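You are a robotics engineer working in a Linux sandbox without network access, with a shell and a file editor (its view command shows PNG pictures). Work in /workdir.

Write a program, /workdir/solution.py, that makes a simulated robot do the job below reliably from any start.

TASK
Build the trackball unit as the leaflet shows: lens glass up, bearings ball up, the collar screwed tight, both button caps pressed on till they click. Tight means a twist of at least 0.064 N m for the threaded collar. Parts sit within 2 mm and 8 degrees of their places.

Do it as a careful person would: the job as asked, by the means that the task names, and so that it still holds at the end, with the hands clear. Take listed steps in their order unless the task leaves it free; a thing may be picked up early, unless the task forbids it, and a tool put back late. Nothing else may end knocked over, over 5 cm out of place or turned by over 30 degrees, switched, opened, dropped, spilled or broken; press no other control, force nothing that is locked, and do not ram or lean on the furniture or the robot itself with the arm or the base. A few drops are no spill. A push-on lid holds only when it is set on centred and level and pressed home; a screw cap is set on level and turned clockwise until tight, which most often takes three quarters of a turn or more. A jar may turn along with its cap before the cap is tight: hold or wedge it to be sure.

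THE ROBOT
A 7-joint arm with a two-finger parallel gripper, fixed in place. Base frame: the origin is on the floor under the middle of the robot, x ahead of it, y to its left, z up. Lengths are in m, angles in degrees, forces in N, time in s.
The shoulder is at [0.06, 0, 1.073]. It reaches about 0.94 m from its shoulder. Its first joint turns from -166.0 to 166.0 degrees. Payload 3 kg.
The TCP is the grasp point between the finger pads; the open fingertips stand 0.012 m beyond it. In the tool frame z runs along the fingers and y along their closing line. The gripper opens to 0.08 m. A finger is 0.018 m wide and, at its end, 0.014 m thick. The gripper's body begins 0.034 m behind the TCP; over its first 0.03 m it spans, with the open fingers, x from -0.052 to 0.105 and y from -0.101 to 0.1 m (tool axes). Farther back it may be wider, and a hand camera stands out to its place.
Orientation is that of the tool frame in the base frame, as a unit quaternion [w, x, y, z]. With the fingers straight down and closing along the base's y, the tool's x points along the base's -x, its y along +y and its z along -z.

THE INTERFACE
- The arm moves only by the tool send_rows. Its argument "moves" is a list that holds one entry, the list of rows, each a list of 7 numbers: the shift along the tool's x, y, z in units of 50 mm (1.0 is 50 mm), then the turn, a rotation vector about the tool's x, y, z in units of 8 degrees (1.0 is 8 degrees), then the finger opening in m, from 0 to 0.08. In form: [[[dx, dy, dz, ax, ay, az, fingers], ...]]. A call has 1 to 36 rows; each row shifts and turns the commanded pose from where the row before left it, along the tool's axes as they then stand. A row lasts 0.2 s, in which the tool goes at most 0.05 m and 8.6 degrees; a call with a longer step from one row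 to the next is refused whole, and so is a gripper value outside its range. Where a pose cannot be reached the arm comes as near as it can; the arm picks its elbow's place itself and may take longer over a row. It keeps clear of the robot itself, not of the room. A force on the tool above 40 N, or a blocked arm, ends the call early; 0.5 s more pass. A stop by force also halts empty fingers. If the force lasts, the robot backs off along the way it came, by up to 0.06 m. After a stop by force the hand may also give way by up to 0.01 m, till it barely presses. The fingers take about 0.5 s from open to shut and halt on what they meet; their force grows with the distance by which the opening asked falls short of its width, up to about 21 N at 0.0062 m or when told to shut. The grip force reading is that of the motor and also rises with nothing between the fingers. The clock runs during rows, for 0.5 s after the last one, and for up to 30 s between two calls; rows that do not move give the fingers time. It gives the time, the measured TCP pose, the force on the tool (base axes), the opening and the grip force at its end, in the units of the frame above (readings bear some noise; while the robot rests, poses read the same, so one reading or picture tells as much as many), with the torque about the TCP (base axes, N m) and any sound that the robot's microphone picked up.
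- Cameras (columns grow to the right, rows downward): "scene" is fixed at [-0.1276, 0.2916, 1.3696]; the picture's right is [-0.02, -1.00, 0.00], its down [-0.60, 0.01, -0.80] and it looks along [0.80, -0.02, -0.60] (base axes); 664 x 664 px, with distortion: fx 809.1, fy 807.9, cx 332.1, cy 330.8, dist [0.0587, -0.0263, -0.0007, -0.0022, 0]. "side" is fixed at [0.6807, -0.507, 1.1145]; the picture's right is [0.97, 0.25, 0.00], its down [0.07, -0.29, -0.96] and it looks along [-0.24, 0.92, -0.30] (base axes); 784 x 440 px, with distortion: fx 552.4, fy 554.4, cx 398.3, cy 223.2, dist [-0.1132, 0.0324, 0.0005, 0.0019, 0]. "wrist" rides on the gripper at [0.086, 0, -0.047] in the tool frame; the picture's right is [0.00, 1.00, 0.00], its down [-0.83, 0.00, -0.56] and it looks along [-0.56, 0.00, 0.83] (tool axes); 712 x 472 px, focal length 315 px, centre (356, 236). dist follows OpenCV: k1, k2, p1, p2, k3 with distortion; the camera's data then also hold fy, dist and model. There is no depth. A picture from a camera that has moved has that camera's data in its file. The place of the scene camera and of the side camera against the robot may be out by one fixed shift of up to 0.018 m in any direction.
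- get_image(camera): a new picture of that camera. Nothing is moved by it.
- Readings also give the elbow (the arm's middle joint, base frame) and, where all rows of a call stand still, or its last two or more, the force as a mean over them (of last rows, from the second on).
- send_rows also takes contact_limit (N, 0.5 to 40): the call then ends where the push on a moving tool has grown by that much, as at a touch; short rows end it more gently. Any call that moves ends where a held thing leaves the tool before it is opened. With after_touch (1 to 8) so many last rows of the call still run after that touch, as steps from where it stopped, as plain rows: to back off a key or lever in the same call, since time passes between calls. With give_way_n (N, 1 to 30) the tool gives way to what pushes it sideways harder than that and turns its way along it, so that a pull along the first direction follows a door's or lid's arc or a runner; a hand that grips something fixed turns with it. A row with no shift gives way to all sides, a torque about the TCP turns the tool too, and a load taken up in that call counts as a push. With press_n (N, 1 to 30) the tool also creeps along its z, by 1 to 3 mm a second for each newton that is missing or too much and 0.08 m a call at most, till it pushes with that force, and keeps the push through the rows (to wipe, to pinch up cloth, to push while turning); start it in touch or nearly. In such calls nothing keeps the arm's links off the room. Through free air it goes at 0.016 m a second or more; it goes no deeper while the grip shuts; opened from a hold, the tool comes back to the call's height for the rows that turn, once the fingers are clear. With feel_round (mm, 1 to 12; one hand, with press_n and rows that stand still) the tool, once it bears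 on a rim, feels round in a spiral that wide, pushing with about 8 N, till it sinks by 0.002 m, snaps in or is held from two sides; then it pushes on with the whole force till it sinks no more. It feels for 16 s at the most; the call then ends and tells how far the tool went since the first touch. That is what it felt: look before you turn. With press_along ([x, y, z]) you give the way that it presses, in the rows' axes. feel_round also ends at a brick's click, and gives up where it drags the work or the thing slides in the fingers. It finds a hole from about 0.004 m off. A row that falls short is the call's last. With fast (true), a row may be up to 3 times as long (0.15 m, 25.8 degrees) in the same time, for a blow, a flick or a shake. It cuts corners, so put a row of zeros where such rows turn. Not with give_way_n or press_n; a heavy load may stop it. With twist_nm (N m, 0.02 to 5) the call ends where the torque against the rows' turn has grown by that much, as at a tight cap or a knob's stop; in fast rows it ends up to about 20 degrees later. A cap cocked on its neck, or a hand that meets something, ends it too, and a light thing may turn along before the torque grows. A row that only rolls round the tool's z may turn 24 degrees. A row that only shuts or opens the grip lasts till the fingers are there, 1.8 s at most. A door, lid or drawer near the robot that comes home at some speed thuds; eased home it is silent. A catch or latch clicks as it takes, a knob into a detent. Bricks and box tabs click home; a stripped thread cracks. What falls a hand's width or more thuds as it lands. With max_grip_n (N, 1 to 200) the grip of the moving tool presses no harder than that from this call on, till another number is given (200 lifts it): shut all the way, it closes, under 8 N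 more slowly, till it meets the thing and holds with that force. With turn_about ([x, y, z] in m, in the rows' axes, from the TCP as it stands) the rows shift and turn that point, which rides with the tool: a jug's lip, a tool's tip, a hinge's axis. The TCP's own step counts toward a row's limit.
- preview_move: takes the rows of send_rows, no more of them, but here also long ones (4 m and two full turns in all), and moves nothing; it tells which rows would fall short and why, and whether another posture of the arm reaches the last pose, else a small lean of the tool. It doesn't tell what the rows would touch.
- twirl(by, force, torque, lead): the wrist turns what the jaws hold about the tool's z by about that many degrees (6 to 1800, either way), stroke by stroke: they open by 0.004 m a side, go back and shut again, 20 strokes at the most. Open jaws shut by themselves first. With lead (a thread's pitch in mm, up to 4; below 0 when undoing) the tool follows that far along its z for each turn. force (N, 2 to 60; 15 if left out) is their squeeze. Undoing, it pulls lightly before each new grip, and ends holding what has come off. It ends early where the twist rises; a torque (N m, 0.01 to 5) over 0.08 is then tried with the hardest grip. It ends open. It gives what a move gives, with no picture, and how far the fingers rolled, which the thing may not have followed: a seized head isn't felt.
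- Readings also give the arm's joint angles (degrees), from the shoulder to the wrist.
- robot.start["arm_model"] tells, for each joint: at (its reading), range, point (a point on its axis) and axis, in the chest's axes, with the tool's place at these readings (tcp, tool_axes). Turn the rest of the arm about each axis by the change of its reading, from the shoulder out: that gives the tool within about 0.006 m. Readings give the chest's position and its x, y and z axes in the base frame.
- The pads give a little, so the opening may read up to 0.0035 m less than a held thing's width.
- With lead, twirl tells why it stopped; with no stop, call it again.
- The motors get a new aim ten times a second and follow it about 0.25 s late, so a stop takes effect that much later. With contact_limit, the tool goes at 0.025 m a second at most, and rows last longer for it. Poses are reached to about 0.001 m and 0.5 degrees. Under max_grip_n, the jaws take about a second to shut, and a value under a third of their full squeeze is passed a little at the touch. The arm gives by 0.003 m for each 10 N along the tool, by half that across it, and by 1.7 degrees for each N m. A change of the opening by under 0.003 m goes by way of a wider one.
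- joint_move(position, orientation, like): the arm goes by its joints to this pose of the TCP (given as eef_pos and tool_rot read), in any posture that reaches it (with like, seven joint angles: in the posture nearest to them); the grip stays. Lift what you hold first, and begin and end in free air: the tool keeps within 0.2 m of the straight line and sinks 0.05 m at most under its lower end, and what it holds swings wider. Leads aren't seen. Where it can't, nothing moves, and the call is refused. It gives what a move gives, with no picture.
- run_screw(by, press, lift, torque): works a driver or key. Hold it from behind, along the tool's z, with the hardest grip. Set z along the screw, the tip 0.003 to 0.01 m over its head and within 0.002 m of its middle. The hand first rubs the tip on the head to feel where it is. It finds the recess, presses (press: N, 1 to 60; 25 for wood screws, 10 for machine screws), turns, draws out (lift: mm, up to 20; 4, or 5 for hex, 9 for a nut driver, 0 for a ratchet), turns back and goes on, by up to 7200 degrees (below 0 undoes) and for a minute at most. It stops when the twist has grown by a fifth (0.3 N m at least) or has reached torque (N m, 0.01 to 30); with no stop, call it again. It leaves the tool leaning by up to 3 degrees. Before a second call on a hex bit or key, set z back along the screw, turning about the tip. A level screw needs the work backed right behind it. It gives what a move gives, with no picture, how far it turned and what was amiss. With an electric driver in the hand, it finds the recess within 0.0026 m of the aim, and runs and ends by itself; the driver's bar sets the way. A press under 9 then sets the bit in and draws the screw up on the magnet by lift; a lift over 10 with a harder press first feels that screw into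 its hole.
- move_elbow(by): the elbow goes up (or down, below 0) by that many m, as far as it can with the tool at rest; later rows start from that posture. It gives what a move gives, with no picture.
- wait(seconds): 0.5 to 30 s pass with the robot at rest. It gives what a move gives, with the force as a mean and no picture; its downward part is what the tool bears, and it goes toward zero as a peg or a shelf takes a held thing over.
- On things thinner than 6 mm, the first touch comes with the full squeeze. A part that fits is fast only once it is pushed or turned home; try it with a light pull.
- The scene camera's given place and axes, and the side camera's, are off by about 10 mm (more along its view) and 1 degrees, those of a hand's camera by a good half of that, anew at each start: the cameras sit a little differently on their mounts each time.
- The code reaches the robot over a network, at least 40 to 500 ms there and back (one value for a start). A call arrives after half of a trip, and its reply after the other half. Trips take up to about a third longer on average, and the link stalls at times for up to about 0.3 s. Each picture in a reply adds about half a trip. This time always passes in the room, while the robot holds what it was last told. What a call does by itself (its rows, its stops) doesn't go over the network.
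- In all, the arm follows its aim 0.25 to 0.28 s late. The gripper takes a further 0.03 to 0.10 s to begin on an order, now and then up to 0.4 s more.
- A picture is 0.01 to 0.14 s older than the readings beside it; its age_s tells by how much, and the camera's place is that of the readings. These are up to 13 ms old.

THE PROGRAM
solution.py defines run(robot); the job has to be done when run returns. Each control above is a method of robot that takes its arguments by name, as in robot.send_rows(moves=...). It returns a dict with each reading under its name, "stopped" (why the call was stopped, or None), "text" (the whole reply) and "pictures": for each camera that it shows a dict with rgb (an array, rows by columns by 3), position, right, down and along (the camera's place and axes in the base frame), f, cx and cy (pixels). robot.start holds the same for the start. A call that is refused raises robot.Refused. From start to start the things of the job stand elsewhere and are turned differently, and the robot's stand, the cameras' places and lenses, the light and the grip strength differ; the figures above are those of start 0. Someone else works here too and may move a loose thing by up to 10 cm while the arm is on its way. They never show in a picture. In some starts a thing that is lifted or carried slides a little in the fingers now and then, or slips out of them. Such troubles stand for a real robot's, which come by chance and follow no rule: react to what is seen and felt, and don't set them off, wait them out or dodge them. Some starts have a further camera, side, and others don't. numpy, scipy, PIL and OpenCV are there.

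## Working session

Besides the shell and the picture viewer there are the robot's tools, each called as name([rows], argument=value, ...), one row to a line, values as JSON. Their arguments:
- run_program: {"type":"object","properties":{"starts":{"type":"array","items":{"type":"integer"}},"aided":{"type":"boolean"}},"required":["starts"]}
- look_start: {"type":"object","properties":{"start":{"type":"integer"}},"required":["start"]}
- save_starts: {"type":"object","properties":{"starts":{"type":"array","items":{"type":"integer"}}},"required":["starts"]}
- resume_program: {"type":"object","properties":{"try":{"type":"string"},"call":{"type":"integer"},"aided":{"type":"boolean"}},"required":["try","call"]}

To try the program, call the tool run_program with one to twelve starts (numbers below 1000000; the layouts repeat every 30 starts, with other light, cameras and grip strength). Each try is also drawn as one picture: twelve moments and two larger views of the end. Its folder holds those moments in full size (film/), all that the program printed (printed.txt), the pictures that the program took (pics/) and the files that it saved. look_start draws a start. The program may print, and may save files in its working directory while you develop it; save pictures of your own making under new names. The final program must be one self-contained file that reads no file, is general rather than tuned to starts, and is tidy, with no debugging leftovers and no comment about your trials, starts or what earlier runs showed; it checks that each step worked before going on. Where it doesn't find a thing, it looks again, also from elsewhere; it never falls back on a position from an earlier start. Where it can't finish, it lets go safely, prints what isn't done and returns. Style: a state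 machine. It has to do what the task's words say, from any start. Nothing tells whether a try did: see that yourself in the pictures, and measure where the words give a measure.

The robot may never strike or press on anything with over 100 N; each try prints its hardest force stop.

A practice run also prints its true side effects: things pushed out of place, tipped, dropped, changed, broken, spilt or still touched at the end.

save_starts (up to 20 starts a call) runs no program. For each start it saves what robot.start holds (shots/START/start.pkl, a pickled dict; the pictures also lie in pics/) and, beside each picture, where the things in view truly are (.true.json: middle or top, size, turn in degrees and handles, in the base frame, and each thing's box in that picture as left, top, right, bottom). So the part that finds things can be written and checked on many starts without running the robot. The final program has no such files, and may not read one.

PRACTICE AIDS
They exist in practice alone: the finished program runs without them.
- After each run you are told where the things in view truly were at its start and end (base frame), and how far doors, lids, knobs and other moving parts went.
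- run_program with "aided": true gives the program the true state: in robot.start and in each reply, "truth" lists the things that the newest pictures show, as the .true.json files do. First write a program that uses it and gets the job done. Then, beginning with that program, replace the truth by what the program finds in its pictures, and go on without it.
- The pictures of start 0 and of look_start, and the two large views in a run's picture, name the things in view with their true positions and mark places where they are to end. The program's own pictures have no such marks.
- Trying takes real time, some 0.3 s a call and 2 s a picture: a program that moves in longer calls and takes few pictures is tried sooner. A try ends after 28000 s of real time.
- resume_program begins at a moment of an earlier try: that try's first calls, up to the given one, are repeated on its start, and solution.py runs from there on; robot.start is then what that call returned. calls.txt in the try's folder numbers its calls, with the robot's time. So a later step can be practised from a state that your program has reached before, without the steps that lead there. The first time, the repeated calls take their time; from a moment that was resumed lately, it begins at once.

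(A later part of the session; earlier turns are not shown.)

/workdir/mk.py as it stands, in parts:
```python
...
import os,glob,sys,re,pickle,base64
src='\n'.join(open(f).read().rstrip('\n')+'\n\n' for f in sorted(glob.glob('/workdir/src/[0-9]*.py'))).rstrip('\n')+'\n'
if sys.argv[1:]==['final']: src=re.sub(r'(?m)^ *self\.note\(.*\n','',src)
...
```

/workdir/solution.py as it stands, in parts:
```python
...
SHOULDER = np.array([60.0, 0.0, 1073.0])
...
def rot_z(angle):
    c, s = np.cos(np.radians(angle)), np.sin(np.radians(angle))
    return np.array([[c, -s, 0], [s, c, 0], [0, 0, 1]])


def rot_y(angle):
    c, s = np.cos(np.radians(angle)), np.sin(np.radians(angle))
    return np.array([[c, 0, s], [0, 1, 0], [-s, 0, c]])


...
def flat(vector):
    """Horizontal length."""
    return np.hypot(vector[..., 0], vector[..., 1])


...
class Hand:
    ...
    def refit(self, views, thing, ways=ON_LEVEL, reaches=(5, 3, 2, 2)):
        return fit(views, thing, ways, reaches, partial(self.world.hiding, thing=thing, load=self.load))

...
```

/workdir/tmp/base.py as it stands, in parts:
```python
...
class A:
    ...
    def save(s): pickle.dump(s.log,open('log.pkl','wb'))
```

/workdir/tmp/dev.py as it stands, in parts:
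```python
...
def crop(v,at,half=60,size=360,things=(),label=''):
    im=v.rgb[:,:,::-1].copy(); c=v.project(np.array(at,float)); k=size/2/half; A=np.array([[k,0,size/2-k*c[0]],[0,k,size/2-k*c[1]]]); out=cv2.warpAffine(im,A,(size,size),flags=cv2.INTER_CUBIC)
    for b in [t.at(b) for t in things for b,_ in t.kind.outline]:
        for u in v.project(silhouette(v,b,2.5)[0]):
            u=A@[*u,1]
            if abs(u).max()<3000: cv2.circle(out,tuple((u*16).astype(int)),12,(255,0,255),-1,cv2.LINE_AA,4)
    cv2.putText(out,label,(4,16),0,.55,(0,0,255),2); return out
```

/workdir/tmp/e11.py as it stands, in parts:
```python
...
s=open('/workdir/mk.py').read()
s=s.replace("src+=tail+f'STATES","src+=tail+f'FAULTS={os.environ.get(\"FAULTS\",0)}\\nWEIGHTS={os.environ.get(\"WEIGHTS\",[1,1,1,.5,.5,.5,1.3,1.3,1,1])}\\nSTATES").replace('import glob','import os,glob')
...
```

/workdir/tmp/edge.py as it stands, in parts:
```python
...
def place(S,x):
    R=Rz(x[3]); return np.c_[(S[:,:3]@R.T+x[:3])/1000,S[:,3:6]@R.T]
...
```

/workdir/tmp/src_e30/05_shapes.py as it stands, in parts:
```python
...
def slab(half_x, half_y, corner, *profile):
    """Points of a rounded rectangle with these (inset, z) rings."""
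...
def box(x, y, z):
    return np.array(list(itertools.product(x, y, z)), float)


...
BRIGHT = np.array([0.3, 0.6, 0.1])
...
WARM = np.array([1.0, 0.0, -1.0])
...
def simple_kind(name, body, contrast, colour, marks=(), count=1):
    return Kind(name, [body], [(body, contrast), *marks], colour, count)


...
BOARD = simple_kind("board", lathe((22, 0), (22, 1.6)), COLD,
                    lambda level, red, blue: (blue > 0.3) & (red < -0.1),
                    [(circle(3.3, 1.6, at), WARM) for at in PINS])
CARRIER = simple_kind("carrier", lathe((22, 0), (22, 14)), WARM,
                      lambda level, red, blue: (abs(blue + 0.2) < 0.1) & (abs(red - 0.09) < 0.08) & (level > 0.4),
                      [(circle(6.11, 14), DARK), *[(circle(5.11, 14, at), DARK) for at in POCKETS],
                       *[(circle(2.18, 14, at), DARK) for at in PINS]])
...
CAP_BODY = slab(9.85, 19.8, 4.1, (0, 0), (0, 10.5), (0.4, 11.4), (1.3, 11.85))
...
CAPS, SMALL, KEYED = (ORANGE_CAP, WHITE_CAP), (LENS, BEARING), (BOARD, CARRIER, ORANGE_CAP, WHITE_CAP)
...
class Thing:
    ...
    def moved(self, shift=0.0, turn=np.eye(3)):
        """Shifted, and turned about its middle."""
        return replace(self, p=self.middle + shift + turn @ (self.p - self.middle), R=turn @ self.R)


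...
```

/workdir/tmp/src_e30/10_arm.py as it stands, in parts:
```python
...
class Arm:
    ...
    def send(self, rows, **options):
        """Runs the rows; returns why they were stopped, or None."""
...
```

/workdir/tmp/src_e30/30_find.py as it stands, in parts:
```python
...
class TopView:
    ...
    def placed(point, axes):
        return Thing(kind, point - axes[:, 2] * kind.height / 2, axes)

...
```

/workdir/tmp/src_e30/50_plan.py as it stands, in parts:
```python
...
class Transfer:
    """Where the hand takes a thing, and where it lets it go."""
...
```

```bash
cd /workdir; cat src/70_task.py
```

```text
# ---------------------------------------------------------------- the state machine

SEATED = freedoms([(0.4, 0, 0), (0, 0.4, 0), (0, 0, 3)], 2 * np.eye(3))
NEARBY = box(np.arange(-2, 2.01, 0.1), np.arange(-1.5, 1.51, 0.1), (0,))   # in the tool's axes
PATIENCE = 16   # setbacks borne in one step
THREAD_PITCH = 1.5


def likeliest(expected, misses):
    """The place near the expected pose at which a part is likeliest to go in, given where it did not."""
    places = expected.p + NEARBY @ expected.R.T
    odds = np.exp(-(NEARBY[:, 0] / 0.8) ** 2 - (NEARBY[:, 1] / 0.55) ** 2)
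    for miss in misses:
        odds *= 1 - 0.8 * np.exp(-(flat(places - miss) / 0.45) ** 2)
    return places[odds.argmax()]


def is_home(part, goal, slack=1.0):
    """Whether a measured part is at its goal; slack widens the tolerances."""
    off = part.within(goal.p, goal.R)
    errors = (flat(off.p) / 1.6, off.p[2] / 1.4, -off.p[2] / 2.5, off.tilt / 6, abs(off.yaw) / 7)
    return part.score > 0.35 and max(errors) < slack


class Builder(Hand):
    """Each state is a method that returns the next state."""

    def __init__(self, robot):
        super().__init__(robot)
        self.heading = work_heading(robot.start["pictures"]["scene"])
        self.overview = []
        self.target = None      # the loose part that is due
        self.place = None       # the tool pose planned for putting it in
        self.last_seen = None   # where that part was last
        self.pressed = False    # whether the part that is due has been pressed on once more
        self.setbacks = 0

    @property
    def step(self):
        return STEPS[len(self.world.fitted)]

    def run(self, state):
        while state and self.setbacks <= PATIENCE:
            try:
                state = state()
            except Exception as trouble:   # a refused call or a failed computation is a setback like any other
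                print(f"{state.__name__}: {trouble}")
                self.setbacks += 1
                state = self.recover
        if state:
            self.give_up()

    # -------- getting to know the table

    def find_work(self):
        """Looks about with the hand camera if the fixed one does not show the parts."""
        self.straighten()
        self.arm.rise_to(NOMINAL_TABLE + 300)
        for turn in (0, 45, -45, 90, -90):
            if self.heading is None:
                self.arm.glide(Pose(around_robot(480, turn, 1050), turn, -6), rest=2)
                self.heading = work_heading(self.robot.get_image(camera="wrist")["pictures"]["wrist"])
        if self.heading is None:
            raise Trouble("the parts are not in sight")
        return self.survey

    def survey(self):
        """Looks over the table from all sides and enters what stands there."""
        heading, world, self.heading = self.heading, self.world, None
        poses = [*[Pose(around_robot(510, heading + turn, 1000), heading + turn, -6) for turn in (-25, 0, 25)],
                 Pose(around_robot(560, heading + 20, 910), heading + 110, 30),
                 *[Pose(around_robot(610, heading + turn, 905), heading + turn + 180, 48) for turn in (20, 0, -20)],
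                 Pose(around_robot(560, heading - 20, 910), heading - 110, 30)]
        views = self.overview = []
        for pose in poses:
            self.arm.move(pose, rest=2)
            views.append(self.picture())
        self.optics.table_colour = commonest_colour(views[3:])
        leaflet = find_leaflet(views, calibrate_on_features(views, self.optics.mount), world.table)
        if not leaflet:
            raise Trouble("the leaflet is not in sight")
        hidden = leaflet.bodies
        top = TopView(views, around_robot(680, azimuth(leaflet.p), 0), world.table + 12, hidden)
        feet = [foot.moved(turn=rot_z(half)) for foot in top.rectangles(FOOT, world.table) for half in (0, 180)]
        foot = best_fit(views, feet, hidden_by=hidden, reaches=(6, 4, 3, 2))
        tray = best_fit(views, top.rectangles(TRAY, world.table), hidden_by=hidden + foot.bodies, reaches=(6, 4, 3, 2))
        self.note("found", leaflet.score, foot.score, tray.score)
        if foot.score < 0.25:
            raise Trouble("the foot is not in sight")
        world.leaflet, world.top_view, world.foot, world.tray, self.heading = leaflet, top, foot, tray, heading
        world.update(views)
        for board in world.parts(BOARD):
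            if board.bottom > world.table + BOARD_STAND - 2:
                world.stand = Thing(STAND, board.p - UP * STAND.height)
        return self.calibrate

    def calibrate(self):
        """Measures the foot from close by, and with it the table's height and the camera's seat."""
        world = self.world
        views = self.inspect(world.foot.middle, (0, 90, 180, 270), 160)
        foot = self.refit(views, world.foot, UPRIGHT, (8, 5, 3, 2))
        if foot.score < 0.3:
            world.foot = None
            raise Trouble("the foot is not where it was")
        world.foot = foot
        foot, *loose = calibrate_on_edges(views + self.overview, [foot, *world.loose], world.hiding)
        feet = [self.refit(views, foot.moved(turn=rot_z(half)), reaches=(2, 2)) for half in (0, 180)]
        self.note("feet", foot.score, feet[0].score, feet[1].score)
        foot = max(feet, key=lambda foot: foot.score)
        rise = foot.p[2] - world.table
        world.foot, world.table = foot, foot.p[2]
        world.loose = [new.moved(UP * (old.p[2] + rise - new.p[2])) for old, new in zip(world.loose, loose)]
        return self.place_foot

    def place_foot(self):
        """Slides the bare foot a little if the hand cannot do every step where it stands."""
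        if self.world.fitted or foot_suits(self.world):
            return self.find_part
        short, long = (15, 30, 45), (60, 80)
        shifts = (plan_foot_shift(self.world, *option) for option in ((short, 9), (short, 5), (long, 9), (long, 5)))
        transfer = next(filter(None, shifts), None)
        if not transfer:
            return self.find_part
        self.take(transfer)
        turned = self.arm.aim.turned(transfer.release.yaw - transfer.grasp.yaw, transfer.grasp.p)
        self.arm.glide(turned.shifted(transfer.release.p - transfer.grasp.p), shift=4, turn=2.5)
        self.world.foot = settled(self.let_go(), self.world.table)
        self.setbacks += 1
        return self.examine_foot

    # -------- one step of the leaflet

    def awkwardness(self, part):
        """Of like parts the nearest standing one is taken first, unless one has fallen onto the foot."""
        return flat(part.p - self.world.foot.p) + 500 * (part.tilt > 10 and not self.world.on_foot(part))

    def find_part(self):
        """Measures the part that is due from close by."""
        world, kind = self.world, self.step.kind
        if not world.parts(kind):
            return self.search
        thing = min(world.parts(kind), key=self.awkwardness)
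        self.last_seen = thing.middle
        turns = (0, 90, 180) if thing.tilt > 10 else (0, 90)
        slanting = kind is LENS or thing.tilt > 10 or self.setbacks
        views = self.inspect(thing.middle, turns, 130 + 2 * kind.half.max(), pitch=0 if slanting else 20)
        seen = [new for new in world.update(views) if new.kind is kind and flat(new.middle - thing.middle) < 25]
        self.target = seen[0] if seen else None
        self.note("target", [(new.score, new.tilt) for new in seen])
        if not seen:
            world.loose = world.without(thing).loose
            world.phantoms.append(thing)
        if not seen or self.setbacks and seen[0].score < 0.8:
            self.target = world.enter_tumbled(views, kind, instead_of=self.target) or self.target
        if self.target and (self.target.tilt <= 10 or thing.tilt > 10):
            return self.pick
        self.setbacks += 1
        return self.find_part

    def pick(self):
        """Takes the part; if it cannot go straight to its place, puts it or a part in its way on a better spot."""
        world, thing = self.world, self.target
        if thing.kind in SMALL and not self.pressed and thing.tilt < 30:
            entry = self.step.goal(world.foot, self.step.entry).p
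            if flat(thing.p - entry) < 3.5 and thing.p[2] < entry[2]:
                return self.reseat
        transfer = plan_mounting(world, self.step, thing)
        if transfer:
            self.place = transfer.release
            self.take(transfer)
            return self.insert
        beside = [part for part in world.without(thing).loose
                  if flat(part.middle - thing.middle) < thing.kind.half.max() + part.kind.half.max() + 22]
        movable = [*beside, thing] if len(world.failed_grasps) > 1 else [thing, *beside]
        transfer = next(filter(None, (plan_move(world, part) for part in movable)), None)
        if not transfer:
            world.failed_grasps.clear()
            raise Trouble(f"the {thing.kind.name} cannot be gripped where it is")
        self.take(transfer)
        self.set_down(transfer.release)
        self.setbacks += 1
        return self.examine_foot if world.on_foot(transfer.thing) else self.find_part

    def insert(self):
        """Brings the held part over its place, measures both, and lowers it."""
        arm, step, world = self.arm, self.step, self.world
        hover = 38 if step.kind in CAPS else 6
        self.last_seen = step.goal(world.foot).middle
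        self.travel(self.pose_for(step.goal(world.foot, step.entry + hover), self.place.yaw))
        for _ in range(4):
            view = self.picture()
            if not self.check_load(view) or abs(self.upright_pitch) > 14:
                raise Trouble(f"the {step.kind.name} is askew in the fingers")
            guide = self.refit([view], world.mounted[1] if step.kind in (*SMALL, BALL) else world.foot, SLIGHTLY)
            if guide.score < 0.3:
                raise Trouble("the foot is not where it was")
            goal = step.goal(replace(guide, p=np.array([*guide.p[:2], world.table])), step.entry)
            if self.press_on(goal) if step.kind in CAPS else self.peck(goal):
                return self.tighten if step.kind is COLLAR else self.release
            arm.rise_to(arm.p[2] + self.sunk_by() + hover)
        raise Trouble(f"the {step.kind.name} does not go in")

    def sunk_by(self):
        """How far the held part is below the height at which it meets its guide."""
        return self.world.table + self.step.entry - self.held.p[2]

    def peck(self, goal):
        """Dips the held part lightly at its place, again and again, until it goes in; returns whether it did."""
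        arm, misses = self.arm, []
        for _ in range(6):
            entry = self.pose_for(goal, self.place.yaw)
            arm.settle(replace(entry, p=likeliest(entry, misses) + 0.3 * UP), within=0.5)
            went_in = self.ease_down()
            self.note("peck", went_in, (arm.p - entry.p) @ entry.R, arm.force @ entry.R)
            if went_in:
                return True
            if goal.kind in SMALL:
                # The picture gave the part's line of sight; the touch tells where on that line it is.
                sight = self.load.p - CAMERA_PLACE
                self.load = self.load.moved(-min(self.sunk_by(), self.sunk_by() / 2) * sight / sight[2])
            misses.append(arm.p)
            arm.glide(arm.aim.at_height(arm.p[2] + max(self.sunk_by(), 0) + 3))
        return False

    def ease_down(self):
        """Lowers the held part in steps too short to push it hard; returns whether it got in."""
        arm, kind, depth = self.arm, self.step.kind, self.step.entry - self.step.release
        while self.sunk_by() < min(depth - 0.5, 5):
            self.note("   down", self.sunk_by(), arm.force @ arm.axes)
            delicate = kind is BALL or kind in SMALL and self.sunk_by() < 2   # a push would tip a bearing
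            if arm.force[2] > (LIGHT_TOUCH if delicate else 4):
                return self.sunk_by() > (2.3 if kind in SMALL else depth - 1.5)
            stride = 1.3 if kind in (*SMALL, BALL) else 1.7
            arm.glide(arm.aim.shifted(-UP * min(stride, depth - self.sunk_by() + 0.3 * (kind is not BALL))), rest=3)
        if depth > 5:
            arm.lower(arm.p[2] + self.sunk_by() - depth - (kind is not BOARD), limit=4)
        return self.sunk_by() > depth - (2.6 if kind is COLLAR else 1.5)

    def press_on(self, goal):
        """Sets the held cap on its switch and presses; returns whether it went onto the switch."""
        arm, entry = self.arm, self.pose_for(goal, self.place.yaw)
        arm.clicked = self.pressed = False
        arm.settle(entry.shifted(UP), within=0.35)
        arm.lower(entry.p[2] - self.step.entry + self.step.home - 1, limit=4)
        self.note("lowered", self.sunk_by(), (arm.p - entry.p) @ entry.R)
        if not arm.clicked:
            arm.press(15, **({} if self.sunk_by() > 3.5 else {"feel_round": 3}))
        self.note("press", arm.clicked, self.sunk_by(), (arm.p - entry.p) @ entry.R, arm.force @ entry.R, np.array(arm.reply["wrist_torque"]) @ entry.R, arm.aim.pitch)
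        return arm.clicked or self.sunk_by() > 3.5

    def press_home(self):
        """Presses with shut fingers on the cap that sits on its switch but has not clicked."""
        arm, cap = self.arm, self.step.goal(self.world.foot)
        self.travel(pinch(cap.p, cap.top + 12, self.place.yaw))
        arm.grip(0, 20)
        arm.lower(arm.p[2] - 14, limit=4)
        arm.press(20)
        self.note("pressed", arm.clicked, arm.p[2] - 12 - cap.top, arm.force)
        arm.rise_to(cap.top + 40)
        arm.grip(60)
        self.pressed = True
        return self.examine_foot

    def tighten(self):
        """Screws the collar down stroke by stroke."""
        arm, world = self.arm, self.world
        highest, lowest = (world.foot.at(UP * (z + 35)) for z in (self.step.release, self.step.home))
        yaws = azimuth(lowest) + np.arange(-100, 195, 6.0)
        others = replace(world, foot=None, fitted=[])
        spans = ndimage.label([others.clearance(Pose(lowest, yaw), 64) > 5 for yaw in yaws])[0]
        if not spans.any():
            raise Trouble("there is no room to turn the collar")
        end, start = yaws[spans == np.bincount(spans)[1:].argmax() + 1][[0, -1]]
        if not self.load:
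            self.travel(Pose(highest, start), 64)
        self.load = None
        for turned in np.arange(0, 1900, max(start - end, 60)):
            # The pads follow the collar down, clear of the edge of its knurl, on which they would catch.
            grasp = Pose(highest, start).at_height(max(highest[2] - THREAD_PITCH * turned / 360, lowest[2]))
            arm.grip(64)
            arm.roll(arm.aim.yaw - start, pace=22)
            arm.settle(grasp, within=0.5)
            arm.grip(0, SQUEEZE[COLLAR])
            self.note("grip", arm.p[2] - world.table)
            stopped = arm.roll(start - end, pace=12, press_n=3, twist_nm=0.07)
            self.note("stroke", start - end, arm.aim.yaw - end, arm.p[2] - grasp.p[2], arm.width, stopped)
            if stopped and self.twists_tight(arm.aim.yaw - end):
                self.load = self.step.goal(world.foot).within(arm.p, arm.axes)
                return self.release
        raise Trouble("the collar does not get tight")

    def twists_tight(self, room):
        """Turns on in small steps, as far as there is room; returns whether the collar got tight.

        The hand bears down meanwhile, so that the foot does not turn along.
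        """
        twists = [0.0]
        while twists[-1] < 0.2 and sum(twists[-2:]) < 2 * 0.15 and len(twists) < min(room, 45) / 1.2:
            self.arm.send([[0, 0, 0, 0, 0, 1.2 / 8, 0]], press_n=6)
            twists.append(self.arm.twist)
        self.arm.aim_here()
        self.note("twists", twists)
        return twists[-1] >= 0.2 or sum(twists[-2:]) >= 2 * 0.15 or len(twists) > 20 and np.mean(twists[-10:]) > 0.095

    def measure(self, views, step):
        """A step's part as the pictures show it at, or a little over, its place."""
        guesses = [step.goal(self.world.foot, step.home + high) for high in (0, 2.5, 5.5, 9)]
        if step.kind in SMALL:
            guesses = [replace(guess, sunk=guess.top - (1.5 if step.kind is LENS else 7)) for guess in guesses]
        seen = max((self.refit(views, guess, SEATED, (4, 3, 2, 2)) for guess in guesses), key=lambda part: part.score)
        if step.kind in SMALL and not any(top_shows(view, seen) for view in views):
            seen.score = 0.0   # it is upside down, or the outline is that of its empty hole
        self.note("seen", seen.within(guesses[0].p, guesses[0].R).p, seen.tilt, wrap(seen.yaw - guesses[0].yaw), seen.score)
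        return replace(seen, sunk=-np.inf)

    def release(self):
        """Lets the part go and looks whether it sits in its place."""
        arm, world, step = self.arm, self.world, self.step
        if step.kind in SMALL:
            arm.ease_off()
        self.let_go()
        view = self.picture()
        turns = (0, -7, -15, -25) if step.kind is COLLAR else (0,)
        foot = best_fit([view], [world.foot.moved(turn=rot_z(turn)) for turn in turns], ways=SLIGHTLY,
                        hidden_by=world.hiding(view, world.foot) + step.goal(world.foot).bodies)
        self.note("foot", foot.p - world.foot.p, wrap(foot.yaw - world.foot.yaw), foot.score)
        if foot.score > 0.4:
            world.foot = foot
        if is_home(self.measure([view], step), step.goal(world.foot)) and (arm.clicked or step.kind not in CAPS):
            return self.next_step
        self.setbacks += 1
        return self.examine_foot

    def next_step(self):
        self.world.fitted.append(self.step.goal(Thing(FOOT, np.zeros(3))))
        self.world.failed_grasps.clear()
        self.world.phantoms.clear()
        self.setbacks, self.arm.clicked, self.pressed = 0, False, False
        return self.find_part if len(self.world.fitted) < len(STEPS) else self.finish

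    def finish(self):
        with suppress(Trouble, self.robot.Refused):
            self.arm.rise_to(self.world.table + 160)
        print("The trackball unit is built.")

    # -------- when something has gone wrong

    def recover(self):
        """Frees the hand, then sees how things stand."""
        arm = self.arm
        arm.aim_here()
        if self.load and self.load.kind is not FOOT:
            arm.grip(0)
            if self.holding:
                return self.put_aside
            self.last_seen = np.array([*arm.p[:2], self.world.table + 10])
        self.load = None
        arm.grip(arm.opening or arm.width + 8)
        return self.examine_foot if self.world.foot and self.heading is not None else self.find_work

    def put_aside(self):
        """Sets the held part down on a free spot."""
        arm, world = self.arm, self.world
        pitch = np.clip(self.upright_pitch if -47 < self.upright_pitch < 70 else arm.aim.pitch, *PITCH_RANGES[0])
        for spot, turn in itertools.product(world.free_spots(arm.p)[:60:6], (0, 45, -45, 90, -90)):
            pose = Pose(np.zeros(3), azimuth(spot) + turn, pitch)
            part = self.load.carried(pose.p, pose.R)
            pose = pose.shifted([*(spot - part.middle)[:2], spot[2] - min(part.bottom, (FINGER @ pose.R[2]).min())])
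            if world.clearance(pose.shifted(UP), arm.width + 10) > 3:
                self.set_down(pose)
                return self.examine_foot
        raise Trouble("there is no free spot")

    def examine_foot(self):
        """Measures the foot anew, and looks whether the part that is due is on it."""
        world, step = self.world, self.step
        views = self.inspect(world.foot.middle, (0, 90, 180), 170, pitch=0)
        foot = self.refit(views, world.foot, reaches=(8, 5, 3, 2))
        if foot.score < 0.55:
            guesses = [world.foot.moved([x, y, 0], rot_z(turn)) for x, y, turn in box((-7, 0, 7), (-7, 0, 7), (-8, 0, 8))]
            foot = max((self.refit(views, guess, reaches=(8, 6, 4, 2)) for guess in guesses), key=lambda foot: foot.score)
        self.note("foot", foot.p - world.foot.p, wrap(foot.yaw - world.foot.yaw), foot.score)
        if foot.score < 0.42:
            world.foot = None
            raise Trouble("the foot is not where it was")
        world.foot = foot
        world.update(views)
        part = self.measure(views, step) if world.missing(step.kind) else None
        if not part or part.score < 0.45:
            if part and not world.enter_tumbled(views, step.kind):
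                return self.search
            return self.place_foot if self.last_part_stays(views) else self.examine_foot
        if step.kind is COLLAR:
            return self.tighten
        if step.kind not in CAPS:
            if is_home(part, step.goal(foot)):
                return self.next_step
        elif is_home(part, step.goal(foot), slack=2.5):
            if self.arm.clicked:
                return self.next_step
            if not self.pressed:
                return self.press_home
        self.target = part
        world.loose.append(part)
        return self.pick

    def reseat(self):
        """Rights a lens or a bearing that sits cocked in its hole; a pull on it would lift the carrier."""
        arm, step, part, foot = self.arm, self.step, self.target, self.world.foot
        self.pressed = True
        place = max(mount_poses(self.world.without(part), step), key=lambda entry: entry[0])[1]
        grasp = place.shifted((part.at(UP * 8.5) - step.goal(foot).p) * [1, 1, 0])
        self.take(Transfer(part, grasp, width_across(part, grasp.yaw) + 7, place))
        arm.glide(self.pose_for(step.goal(foot, self.held.p[2] - foot.p[2]), grasp.yaw), shift=0.7, turn=2, rest=2)
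        self.ease_down()
        return self.release

    def last_part_stays(self, views):
        """Whether the part fitted last is still there; if it has been knocked or lifted off, it is due again."""
        world = self.world
        if not world.fitted or any(map(world.on_foot, world.loose)):
            return True
        last = STEPS[len(world.fitted) - 1]
        if last.kind in (COLLAR, *CAPS) or self.measure(views, last).score > 0.25:
            return True
        world.fitted.pop()
        self.last_seen = None
        return False

    def search(self):
        """Looks for the part that is due: where it was last, closely on the dark foot, then all over the table."""
        world, kind = self.world, self.step.kind
        centre = world.foot.p if self.last_seen is None else self.last_seen
        spots = [around_robot(radius, self.heading + turn, world.table)
                 for turn in (0, 22, -22, 44, -44) for radius in (480, 640, 800)]
        spots = sorted(filter(world.top_view.on_table, spots), key=lambda spot: flat(spot - centre))
        wings = [world.foot.at(0.8 * at + UP * PLATE_TOP) for at in SWITCHES if kind in SMALL]
        looks = [(centre, (0, 120), 260), *[(wing, (0, 90, 180), 140, 0) for wing in wings],
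                 *[(spot, (0, 120), 260) for spot in spots]]
        for look in looks:
            views = self.inspect(*look)
            world.update(views)
            if not world.missing(kind) or world.enter_tumbled(views, kind):
                break
        if not world.parts(kind):
            self.setbacks += PATIENCE // 3
            raise Trouble(f"the {kind.name} is not to be found")
        return self.examine_foot

    def give_up(self):
        """Puts down what the hand holds, lifts it clear, and tells what is not done."""
        with suppress(Trouble, self.robot.Refused):
            if self.holding and self.load.kind is not FOOT:
                self.arm.aim_here()
                self.put_aside()
        with suppress(Trouble, self.robot.Refused):
            self.arm.aim_here()
            self.arm.grip(self.arm.width + 8)
            self.arm.rise_to(self.world.table + 160)
        print("Not fitted:", ", ".join(step.kind.name for step in STEPS[len(self.world.fitted):]))


def run(robot):
    builder = Builder(robot)
    builder.run(builder.find_work)
```

```bash
cd /workdir; python3 mk.py final; awk 'length>120{print FILENAME":"FNR": "length": "$0}' src/[0-9]*.py | grep -v 'self.note' ; python3 -m pyflakes solution.py 2>&1 | head; python3 - <<'E'
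import ast,re,collections
src=open('/workdir/solution.py').read()
t=ast.parse(src)
defs=[]
for n in ast.walk(t):
    if isinstance(n,(ast.FunctionDef,ast.ClassDef)): defs.append(n.name)
for n in t.body:
    if isinstance(n,ast.Assign):
        for tg in n.targets:
            for m in ast.walk(tg):
                if isinstance(m,ast.Name): defs.append(m.id)
    if isinstance(n,(ast.Import,ast.ImportFrom)):
        for a in n.names: defs.append(a.asname or a.name)
words=collections.Counter(re.findall(r'\w+',src))
print('unused',[d for d in defs if words[d]<2])
# unused locals
for f in ast.walk(t):
    if isinstance(f,ast.FunctionDef):
        st={m.id for m in ast.walk(f) if isinstance(m,ast.Name) and isinstance(m.ctx,ast.Store)}|{a.arg for a in f.args.args}
        ld={m.id for m in ast.walk(f) if isinstance(m,ast.Name) and isinstance(m.ctx,ast.Load)}
        u=st-ld-{'_','self'}
        if u: print(f.name,u)
attrs_st={m.attr for m in ast.walk(t) if isinstance(m,ast.Attribute) and isinstance(m.ctx,ast.Store)}
attrs_ld={m.attr for m in ast.walk(t) if isinstance(m,ast.Attribute) and isinstance(m.ctx,ast.Load)}
print('attrs',attrs_st-attrs_ld)
E
grep -n -i 'note\|truth\|open(\|pickle\|start [0-9]' solution.py
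```

```text
105389
src/05_shapes.py:150: 126: WHITE_CAP = simple_kind("white cap", CAP_BODY, 4 * WARM + 0.3 * BRIGHT, ivory, [(slab(9.85, 19.8, 4.1, (0.3, 11.2)), BRIGHT)])
src/10_arm.py:95: 124:         stopped = self.send([[0, 0, 0, 0, 0, angle / count / 8, self.opening / 1000]] * count, **options) if count else None
src/25_fit.py:50: 123:         shown &= ((to_knob * to_eye).sum(1) < 1) | (np.linalg.norm(np.cross(to_knob, to_eye), axis=1) > thing.kind.knob[1])
src/30_find.py:285: 121:     spins = {BOARD: range(0, 360, 20), CARRIER: range(0, 360, 20)}.get(kind, range(0, 180, 30) if kind in CAPS else (0,))
src/30_find.py:297: 122:         guesses = [placed(point, rot_z(heading) @ rot_y(lean) @ rot_z(spin)) for heading, lean in leans for spin in spins]
src/40_world.py:23: 123:     return np.hypot(np.maximum(outward, 0), np.maximum(beyond[:, 2], 0)) + np.minimum(np.maximum(outward, beyond[:, 2]), 0)
src/40_world.py:224: 123:         merit = np.minimum(room, bare + 15) - 0.05 * flat(spots - near) - 0.2 * np.maximum(flat(spots - SHOULDER) - 640, 0)
src/50_plan.py:116: 122:                 plans.append((merit + 3 * room - abs(grasp.yaw - place.yaw) / 40, Transfer(thing, grasp, opening, place)))
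src/70_task.py:380: 122:             guesses = [world.foot.moved([x, y, 0], rot_z(turn)) for x, y, turn in box((-7, 0, 7), (-7, 0, 7), (-8, 0, 8))]
src/70_task.py:381: 122:             foot = max((self.refit(views, guess, reaches=(8, 6, 4, 2)) for guess in guesses), key=lambda foot: foot.score)
python3.13: No module named pyflakes
unused []
attrs set()
```

```bash
cd /workdir; cp -r src tmp/src_e31; cat > tmp/e32.py <<'E'
def sub(f,a,b):
    p='/workdir/src/'+f; s=open(p).read(); assert s.count(a)==1,(f,a,s.count(a)); open(p,'w').write(s.replace(a,b))
sub('05_shapes.py','''WHITE_CAP = simple_kind("white cap", CAP_BODY, 4 * WARM + 0.3 * BRIGHT, ivory, [(slab(9.85, 19.8, 4.1, (0.3, 11.2)), BRIGHT)])''',
'''WHITE_CAP = simple_kind("white cap", CAP_BODY, 4 * WARM + 0.3 * BRIGHT, ivory,
                        [(slab(9.85, 19.8, 4.1, (0.3, 11.2)), BRIGHT)])''')
sub('10_arm.py','''        stopped = self.send([[0, 0, 0, 0, 0, angle / count / 8, self.opening / 1000]] * count, **options) if count else None
''','''        rows = [[0, 0, 0, 0, 0, angle / count / 8, self.opening / 1000] for _ in range(count)]
        stopped = self.send(rows, **options)
''')
sub('25_fit.py','''        shown &= ((to_knob * to_eye).sum(1) < 1) | (np.linalg.norm(np.cross(to_knob, to_eye), axis=1) > thing.kind.knob[1])
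''','''        beside = np.linalg.norm(np.cross(to_knob, to_eye), axis=1) > thing.kind.knob[1]
        shown &= beside | ((to_knob * to_eye).sum(1) < 1)
''')
sub('30_find.py','''    spins = {BOARD: range(0, 360, 20), CARRIER: range(0, 360, 20)}.get(kind, range(0, 180, 30) if kind in CAPS else (0,))
''','''    spins = range(0, 180, 30) if kind in CAPS else range(0, 360, 20) if kind in KEYED else (0,)
    attitudes = [rot_z(heading) @ rot_y(lean) @ rot_z(spin) for heading, lean in leans for spin in spins]
''')
sub('30_find.py','''        guesses = [placed(point, rot_z(heading) @ rot_y(lean) @ rot_z(spin)) for heading, lean in leans for spin in spins]
''','''        guesses = [placed(point, axes) for axes in attitudes]
''')
sub('40_world.py','''    return np.hypot(np.maximum(outward, 0), np.maximum(beyond[:, 2], 0)) + np.minimum(np.maximum(outward, beyond[:, 2]), 0)
''','''    upward = beyond[:, 2]
    return np.hypot(np.maximum(outward, 0), np.maximum(upward, 0)) + np.minimum(np.maximum(outward, upward), 0)
''')
sub('40_world.py','''        merit = np.minimum(room, bare + 15) - 0.05 * flat(spots - near) - 0.2 * np.maximum(flat(spots - SHOULDER) - 640, 0)
''','''        stretch = np.maximum(flat(spots - SHOULDER) - 640, 0)
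        merit = np.minimum(room, bare + 15) - 0.05 * flat(spots - near) - 0.2 * stretch
''')
sub('50_plan.py','''                plans.append((merit + 3 * room - abs(grasp.yaw - place.yaw) / 40, Transfer(thing, grasp, opening, place)))
''','''                worth = merit + 3 * room - abs(grasp.yaw - place.yaw) / 40
                plans.append((worth, Transfer(thing, grasp, opening, place)))
''')
sub('70_task.py','''            guesses = [world.foot.moved([x, y, 0], rot_z(turn)) for x, y, turn in box((-7, 0, 7), (-7, 0, 7), (-8, 0, 8))]
            foot = max((self.refit(views, guess, reaches=(8, 6, 4, 2)) for guess in guesses), key=lambda foot: foot.score)
''','''            nudges = box((-7, 0, 7), (-7, 0, 7), (-8, 0, 8))
            feet = [self.refit(views, world.foot.moved([x, y, 0], rot_z(turn)), reaches=(8, 6, 4, 2))
                    for x, y, turn in nudges]
            foot = max(feet, key=lambda foot: foot.score)
''')
E
python3 tmp/e32.py; python3 mk.py final; awk 'length>120' solution.py; cp solution.py tmp/final_e32.py; cat src/dev_tail.py | head -90
```

```text
105560


# ======== development only
import pickle, time, io, base64, traceback, os
KINDS = {k.name: k for k in (FOOT, TRAY, STAND, LEAFLET, *PARTS)}
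class _P(pickle.Pickler):
    def persistent_id(self, o): return o.name if isinstance(o, Kind) else None
    def reducer_override(self, o):
        if isinstance(o, type) and o.__name__ in ('Thing','World','Pose','Transfer','Optics','TopView'): return (str, (o.__name__,))
        if type(o).__name__ in ('Thing','World','Pose','Transfer','Optics','TopView'): return (dict, (dict(_cls=type(o).__name__, **o.__dict__),))
        return NotImplemented
class _U(pickle.Unpickler):
    def persistent_load(self, n): return KINDS[n]
def _rebuild(o, memo):
    if isinstance(o, dict):
        if id(o) in memo: return memo[id(o)]
        d = {k: _rebuild(v, memo) for k, v in o.items() if k != '_cls'}
        if '_cls' in o:
            x = object.__new__(globals()[o['_cls']]); x.__dict__.update({'failed_grasps': [], 'phantoms': [], **d} if o['_cls'] == 'World' else d); memo[id(o)] = x; return x
        return d
    if isinstance(o, (list, tuple)): return type(o)(_rebuild(v, memo) for v in o)
    return o
def _dumps(o):
    f = io.BytesIO(); _P(f).dump(o); return f.getvalue()
def _loads(b): return _rebuild(_U(io.BytesIO(b)).load(), {})
def _fmt(w):
    if isinstance(w, (float, np.floating)): return f'{w:.2f}'
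    if isinstance(w, np.ndarray): return str(w.round(2).tolist())
    return str(w)
class _Spy:
    def __init__(s, robot): s.r = robot; s.n = CALL0; s.start = robot.start; s.Refused = robot.Refused; s.pics = []; s.truth = {}; s.b = None; s.step = -1; s.rng = np.random.default_rng(int(robot.start['pictures']['scene']['rgb'].sum()) if not RESUME else 1); s.drops = set(s.rng.choice(10, FAULTS, replace=False, p=np.array(WEIGHTS) / sum(WEIGHTS)).tolist()); s.f = open('dev.log', 'w'); s.c = open('calls.log', 'w')
    def __getattr__(s, name):
        def call(**k):
            b = s.b; step = len(b.world.fitted) if hasattr(b, 'world') else 0; drop = False
            if step != s.step: s.step = step; s.since = s.n
            if FAULTS and s.n - s.since > 420: raise KeyboardInterrupt
            if name == 'send_rows' and b.tag.startswith('insert') and b.load and step in s.drops and len(k['moves'][0]) > 6:
                s.drops.remove(step); rows = k['moves'][0]; drop = True
                i = len(rows) - 1 if s.rng.random() < 0.3 else int(s.rng.integers(4, len(rows)))
                rows = rows[:i] + [r[:6] + [min(b.arm.width + 9, 80) / 1000] for r in rows[i:i + 2]]; k = dict(k, moves=[rows])
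            d = getattr(s.r, name)(**k); s.n += 1
            if drop: d['stopped'] = f'DROP at row {i}'
            if name == 'get_image':
                b = s.b; pic = dict(d['pictures'][k['camera']]); rgb = pic.pop('rgb')
                s.pics.append(dict(call=s.n, tag=b.tag, pic=pic, png=cv2.imencode('.webp', rgb[:, :, ::-1], [cv2.IMWRITE_WEBP_QUALITY, 101])[1].tobytes(), opening=b.arm.width, reply={a: b.arm.reply[a] for a in ('eef_pos','tool_rot','grip_width')}, truth=d.get('truth'), mount=b.optics.mount.copy(), table_colour=b.optics.table_colour, known=_dumps((replace(b.world, top_view=None), b.load))))
            else:
                ex = [l for l in d['text'].split('\n') if not l.split(':')[0] in ('time_s','eef_pos','tool_rot','wrist_force','wrist_torque','grip_width','finger_force','joint angles','elbow','chest position','chest axes',"joints allow a turn about the tool's z of")]
                print(s.n, s.b.tag, len(k.get('moves', [[]])[0]), {a: v for a, v in k.items() if a not in ('moves', 'max_grip_n')}, d['time_s'], (np.array(d['eef_pos'])*1000).round(1).tolist(), d['wrist_force'], d['wrist_torque'], d['grip_width'], d['finger_force'], 'j', [round(d['joint angles'][j]) for j in (2, 4, 5)], ex, file=s.c, flush=True)
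            if d.get('truth'): s.last = d['truth']
            return d
        return call
def run(robot):
    spy = _Spy(robot); t0 = time.time(); c0 = time.process_time()
    b = object.__new__(Builder); spy.b = b; b.tag = ''
    def note(*w): print(spy.n, b.tag, *map(_fmt, w), file=spy.f, flush=True)
    if RESUME:
        b.robot = spy; b.arm = Arm(spy); st = _loads(base64.b64decode(RESUME)); b.arm.__dict__.update(st.pop('_arm')); first = st.pop('_state'); b.__dict__.update(st); b.overview = []
    else:
        b.__init__(spy); first = 'find_work'
    b.note = note; snaps = {}
    def wrap_state(name):
        f = getattr(b, name)
        def g():
            k = len(b.world.fitted); b.tag = f'{name}:{STEPS[k].kind.name if k < len(STEPS) else "end"}{k}'
            st = {a: v for a, v in b.__dict__.items() if a not in ('robot', 'arm', 'overview') and not callable(v)}
            st['world'] = replace(b.world, top_view=None); st['_arm'] = {a: v for a, v in b.arm.__dict__.items() if a not in ('robot', 'reply')}; st['_state'] = name
            snaps[spy.n] = _dumps(st); note(f'>> t={b.arm.reply["time_s"]} real={time.time()-t0:.0f} cpu={time.process_time()-c0:.0f}')
            try: return f()
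            except Trouble as e: note('TROUBLE', e); raise
            except Exception as e: note('TROUBLE CRASH', traceback.format_exc()[-900:]); raise
        g.__name__ = name; setattr(b, name, g)
    for name in STATES: wrap_state(name)
    def spy_on(name):
        f = getattr(b, name)
        def g(*a, **k):
            old = b.load; r = f(*a, **k)
            if name == 'refit': note(' refit', r.kind.name, 'd', r.p - a[1].p, wrap(r.yaw - a[1].yaw), 's', r.score)
            elif b.load: note(' ' + name, b.load.p, b.load.R[:2, 2] * 57.3, b.load.yaw, 's', b.load.score, 'w', b.arm.width)
            return r
        setattr(b, name, g)
    for name in ('refit', 'take', 'check_load'): spy_on(name)
    try: b.run(getattr(b, first))
    except BaseException: print(traceback.format_exc()[-1500:])
    note('END', f'real={time.time()-t0:.0f}')
    pickle.dump(dict(pics=spy.pics, snaps=snaps, top=_dumps(b.world.top_view)), open('log.pkl', 'wb'))
```

run_program(starts=[1012,1013,1015])

```text
start 1012: the program ran to its end; ended at 725 s after 367 calls; force stops 0; side effects: none; picture: runs/052_start1012/film.png
truly, at the start (base frame, m): weighted foot middle [0.429, 0.411, 0.757], turned 149.0 degrees; blue sensor board middle [0.308, 0.617, 0.755], turned -23.0 degrees; bearing carrier middle [0.476, 0.262, 0.747], turned 43.0 degrees; lens barrel middle [0.196, 0.654, 0.747], turned 1.0 degrees; ball bearing unit middle [0.354, 0.707, 0.748], turned -15.0 degrees; ball bearing unit middle [0.278, 0.447, 0.748], turned 171.0 degrees; ball bearing unit middle [0.225, 0.632, 0.745], turned 29.0 degrees; red ball middle [0.396, 0.577, 0.761], turned -74.0 degrees; threaded collar middle [0.641, 0.091, 0.766], turned 179.0 degrees; button cap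 middle [0.735, 0.22, 0.746], turned 155.0 degrees; button cap middle [0.551, 0.294, 0.746], turned 25.0 degrees; small parts tray middle [0.318, 0.569, 0.746], turned -43.0 degrees
truly, at the end (base frame, m): weighted foot middle [0.429, 0.411, 0.757], turned 149.0 degrees; blue sensor board middle [0.429, 0.411, 0.766], turned 151.0 degrees; bearing carrier middle [0.429, 0.411, 0.772], turned 151.0 degrees; lens barrel middle [0.429, 0.411, 0.775], turned 28.0 degrees; ball bearing unit middle [0.442, 0.411, 0.782], turned 124.0 degrees; ball bearing unit middle [0.423, 0.399, 0.782], turned 172.0 degrees; red ball middle [0.429, 0.411, 0.802], turned -70.0 degrees; threaded collar middle [0.429, 0.411, 0.782], turned -177.0 degrees; button cap middle [0.469, 0.387, 0.763], turned 149.0 degrees; button cap middle [0.389, 0.435, 0.763], turned -31.0 degrees; leaflet middle [0.62, 0.605, 0.873], turned -45.0 degrees; small parts tray middle [0.318, 0.569, 0.746], turned -43.0 degrees
The trackball unit is built.

start 1013: the program ran to its end; ended at 674 s after 362 calls; force stops 0; side effects: none; picture: runs/052_start1013/film.png
truly, at the start (base frame, m): weighted foot middle [0.438, 0.431, 0.757], turned -75.0 degrees; blue sensor board middle [0.352, 0.663, 0.755], turned -25.0 degrees; bearing carrier middle [0.547, 0.376, 0.747], turned 143.0 degrees; lens barrel middle [0.306, 0.479, 0.747], turned -137.0 degrees; ball bearing unit middle [0.574, 0.519, 0.748], turned -73.0 degrees; ball bearing unit middle [0.218, 0.594, 0.748], turned 2.0 degrees; ball bearing unit middle [0.472, 0.318, 0.748], turned -1.0 degrees; red ball middle [0.654, 0.399, 0.757], turned 37.0 degrees; threaded collar middle [0.602, 0.3, 0.766], turned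 -118.0 degrees; button cap middle [0.528, 0.486, 0.746], turned 119.0 degrees; button cap middle [0.588, 0.209, 0.746], turned 137.0 degrees
truly, at the end (base frame, m): weighted foot middle [0.439, 0.431, 0.757], turned -75.0 degrees; blue sensor board middle [0.439, 0.431, 0.766], turned -75.0 degrees; bearing carrier middle [0.439, 0.431, 0.772], turned -75.0 degrees; lens barrel middle [0.439, 0.431, 0.775], turned -142.0 degrees; ball bearing unit middle [0.452, 0.435, 0.782], turned 63.0 degrees; ball bearing unit middle [0.435, 0.418, 0.782], turned -2.0 degrees; ball bearing unit middle [0.429, 0.441, 0.782], turned -7.0 degrees; red ball middle [0.439, 0.431, 0.802], turned 60.0 degrees; threaded collar middle [0.439, 0.431, 0.782], turned -123.0 degrees; button cap middle [0.426, 0.476, 0.763], turned 106.0 degrees; button cap middle [0.451, 0.386, 0.763], turned 105.0 degrees; small parts tray middle [0.361, 0.615, 0.746], turned -45.0 degrees; leaflet middle [0.681, 0.615, 0.873], turned -47.0 degrees
pick: the carrier is not where it was
The trackball unit is built.

start 1015: the program ran to its end; ended at 631 s after 363 calls; force stops 0; side effects: none; picture: runs/052_start1015/film.png
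truly, at the start (base frame, m): weighted foot middle [0.559, 0.382, 0.757], turned -50.0 degrees; blue sensor board middle [0.34, 0.529, 0.755], turned -34.0 degrees; bearing carrier middle [0.56, 0.228, 0.747], turned -74.0 degrees; lens barrel middle [0.48, 0.517, 0.747], turned 170.0 degrees; ball bearing unit middle [0.468, 0.263, 0.748], turned -179.0 degrees; ball bearing unit middle [0.484, 0.301, 0.748], turned 161.0 degrees; ball bearing unit middle [0.314, 0.632, 0.748], turned -45.0 degrees; red ball middle [0.397, 0.429, 0.761], turned 111.0 degrees; threaded collar middle [0.689, 0.303, 0.766], turned -62.0 degrees; button cap middle [0.395, 0.339, 0.746], turned -9.0 degrees; button cap middle [0.708, 0.101, 0.746], turned -144.0 degrees; small parts tray middle [0.341, 0.48, 0.746], turned -54.0 degrees; leaflet middle [0.655, 0.567, 0.873], turned -45.0 degrees
truly, at the end (base frame, m): weighted foot middle [0.56, 0.382, 0.757], turned -50.0 degrees; blue sensor board middle [0.56, 0.382, 0.766], turned -50.0 degrees; bearing carrier middle [0.56, 0.381, 0.772], turned -50.0 degrees; lens barrel middle [0.56, 0.381, 0.775], turned 174.0 degrees; ball bearing unit middle [0.57, 0.39, 0.782], turned -176.0 degrees; ball bearing unit middle [0.547, 0.386, 0.782], turned 160.0 degrees; ball bearing unit middle [0.562, 0.368, 0.782], turned -48.0 degrees; red ball middle [0.56, 0.381, 0.802], turned 110.0 degrees; threaded collar middle [0.56, 0.382, 0.782], turned -61.0 degrees; button cap middle [0.529, 0.418, 0.763], turned -50.0 degrees; button cap middle [0.59, 0.346, 0.763], turned -50.0 degrees; leaflet middle [0.655, 0.567, 0.873], turned -45.0 degrees; small parts tray middle [0.341, 0.48, 0.746], turned -54.0 degrees
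pick: the bearing is not where it was
The trackball unit is built.
```

View /workdir/runs/052_start1012/film.png

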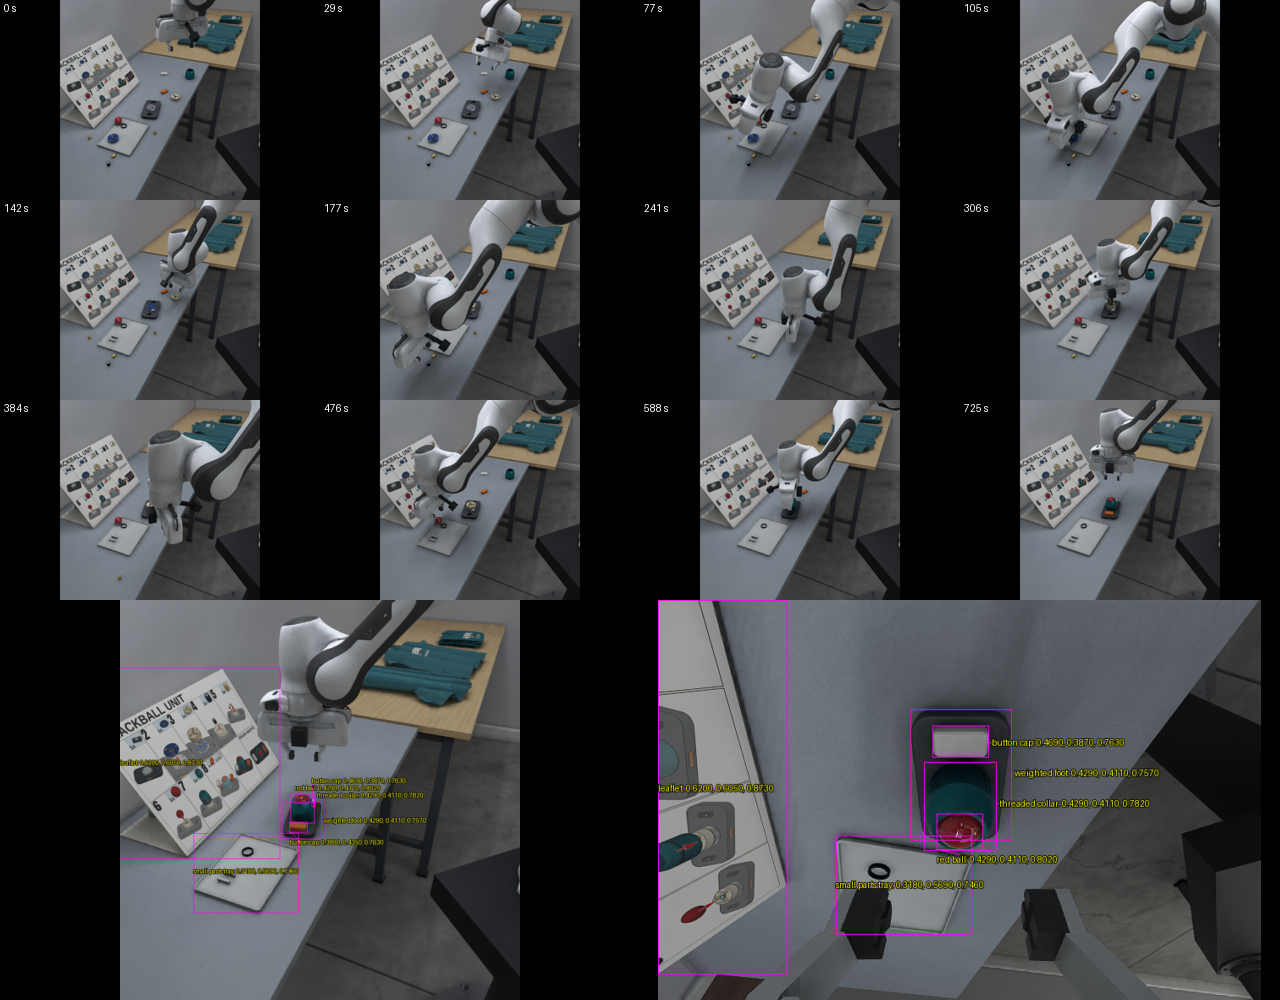

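```bash
cd /workdir/runs/052_start1012; ls; ls pics | grep wrist.png | tr '\n' ' '; head -c 1500 calls.txt
```

```text
calls.txt
film
film.png
pics
printed.txt
solution.py
000_wrist.png 003_wrist.png 006_wrist.png 008_wrist.png 011_wrist.png 013_wrist.png 016_wrist.png 018_wrist.png 021_wrist.png 024_wrist.png 026_wrist.png 029_wrist.png 031_wrist.png 037_wrist.png 041_wrist.png 048_wrist.png 056_wrist.png 065_wrist.png 068_wrist.png 070_wrist.png 075_wrist.png 082_wrist.png 096_wrist.png 099_wrist.png 101_wrist.png 106_wrist.png 113_wrist.png 126_wrist.png 128_wrist.png 131_wrist.png 135_wrist.png 142_wrist.png 153_wrist.png 155_wrist.png 158_wrist.png 162_wrist.png 169_wrist.png 186_wrist.png 188_wrist.png 193_wrist.png 195_wrist.png 200_wrist.png 205_wrist.png 208_wrist.png 218_wrist.png 220_wrist.png 227_wrist.png 233_wrist.png 261_wrist.png 263_wrist.png 265_wrist.png 270_wrist.png 275_wrist.png 288_wrist.png 290_wrist.png 292_wrist.png 295_wrist.png 302_wrist.png 359_wrist.png 361_wrist.png 363_wrist.png 367_wrist.png 374_wrist.png 385_wrist.png 387_wrist.png 389_wrist.png 394_wrist.png 399_wrist.png 410_wrist.png 1 1.3 s send_rows
2 3.2 s send_rows
3 3.4 s get_image
4 5.7 s send_rows
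5 5.9 s get_image
6 8.3 s send_rows
7 8.4 s get_image
8 12.0 s send_rows
9 12.2 s get_image
10 15.8 s send_rows
11 16.0 s get_image
12 18.4 s send_rows
13 18.6 s get_image
14 20.9 s send_rows
15 21.1 s get_image
16 29.1 s send_rows
17 29.3 s get_image
18 45.0 s send_rows
19 45.2 s get_image
20 49.6 s send_rows
21 49.8 s get_image
22 54.2 s send_rows
23 54.4 s get_image
24 58.8 s send_rows
25 59.0 s get_image
26 68.0 s send_rows
27 70.0 s joint_move
28 76.8 s send_rows
29 77.0 s get_image
30 85.0 s send_rows
31 86.5 s send_rows
32 86.7 s get_image
33 90.5 s send_rows
34 98.6 s send_rows
35 99.7 s send_rows
36 102.2 s send_rows
37 102.3 s get_image
38 103.4 s send_rows
39 105.1 s send_rows
40 106.8 s send_rows
41 113.8 s send_rows
42 115.7 s send_rows
43 115.8 s get_image
44 117.3 s send_rows
45 118.8 s send_rows
46 120.4 s send_rows
47 121.9 s send_rows
48 122.8 s send_rows
49 123.8 s send_rows
50 125.3 s send_rows
51 125.5 s get_image
52 128.4 s send_rows
53 128.6 s get_image
54 133.0 s send_rows
55 133.2 s get_image
56 135.1 s send_rows
57 141.8 s send_rows
58 144.3 s send_rows
59 144.5 s get_image
60 145.6 s send_rows
61 147.9 s send_rows
62 149.9 s send_rows
63 154.8 s send_rows
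64 156.7 s send_rows
65 156.9 s get_image
66 158.4 s send_rows
67 159.9 s send_rows
68 161.6 s send_rows
69 163.1 s send_rows
70 164.6 s send_rows
71 166.1 s send_rows
72 167.6 s send_rows
73 169.1 s send_rows
74 170.2 s send_r
```

```bash
cd /workdir; cmp solution.py tmp/final_e32.py && echo same; python3 - <<'E'
from PIL import Image
d='/workdir/runs/052_start1012/pics/'
ims=[Image.open(d+f'{n}_wrist.png') for n in ('233','261','275','288')]
W,H=ims[0].size
out=Image.new('RGB',(1280,960))
for k,im in enumerate(ims):
    out.paste(im.crop((W//2-120,H//2-110,W//2+120,H//2+70)).resize((640,480),Image.LANCZOS),((k%2)*640,(k//2)*480))
out.save('/workdir/tmp/v1012.png')
E
```

```text
same
```

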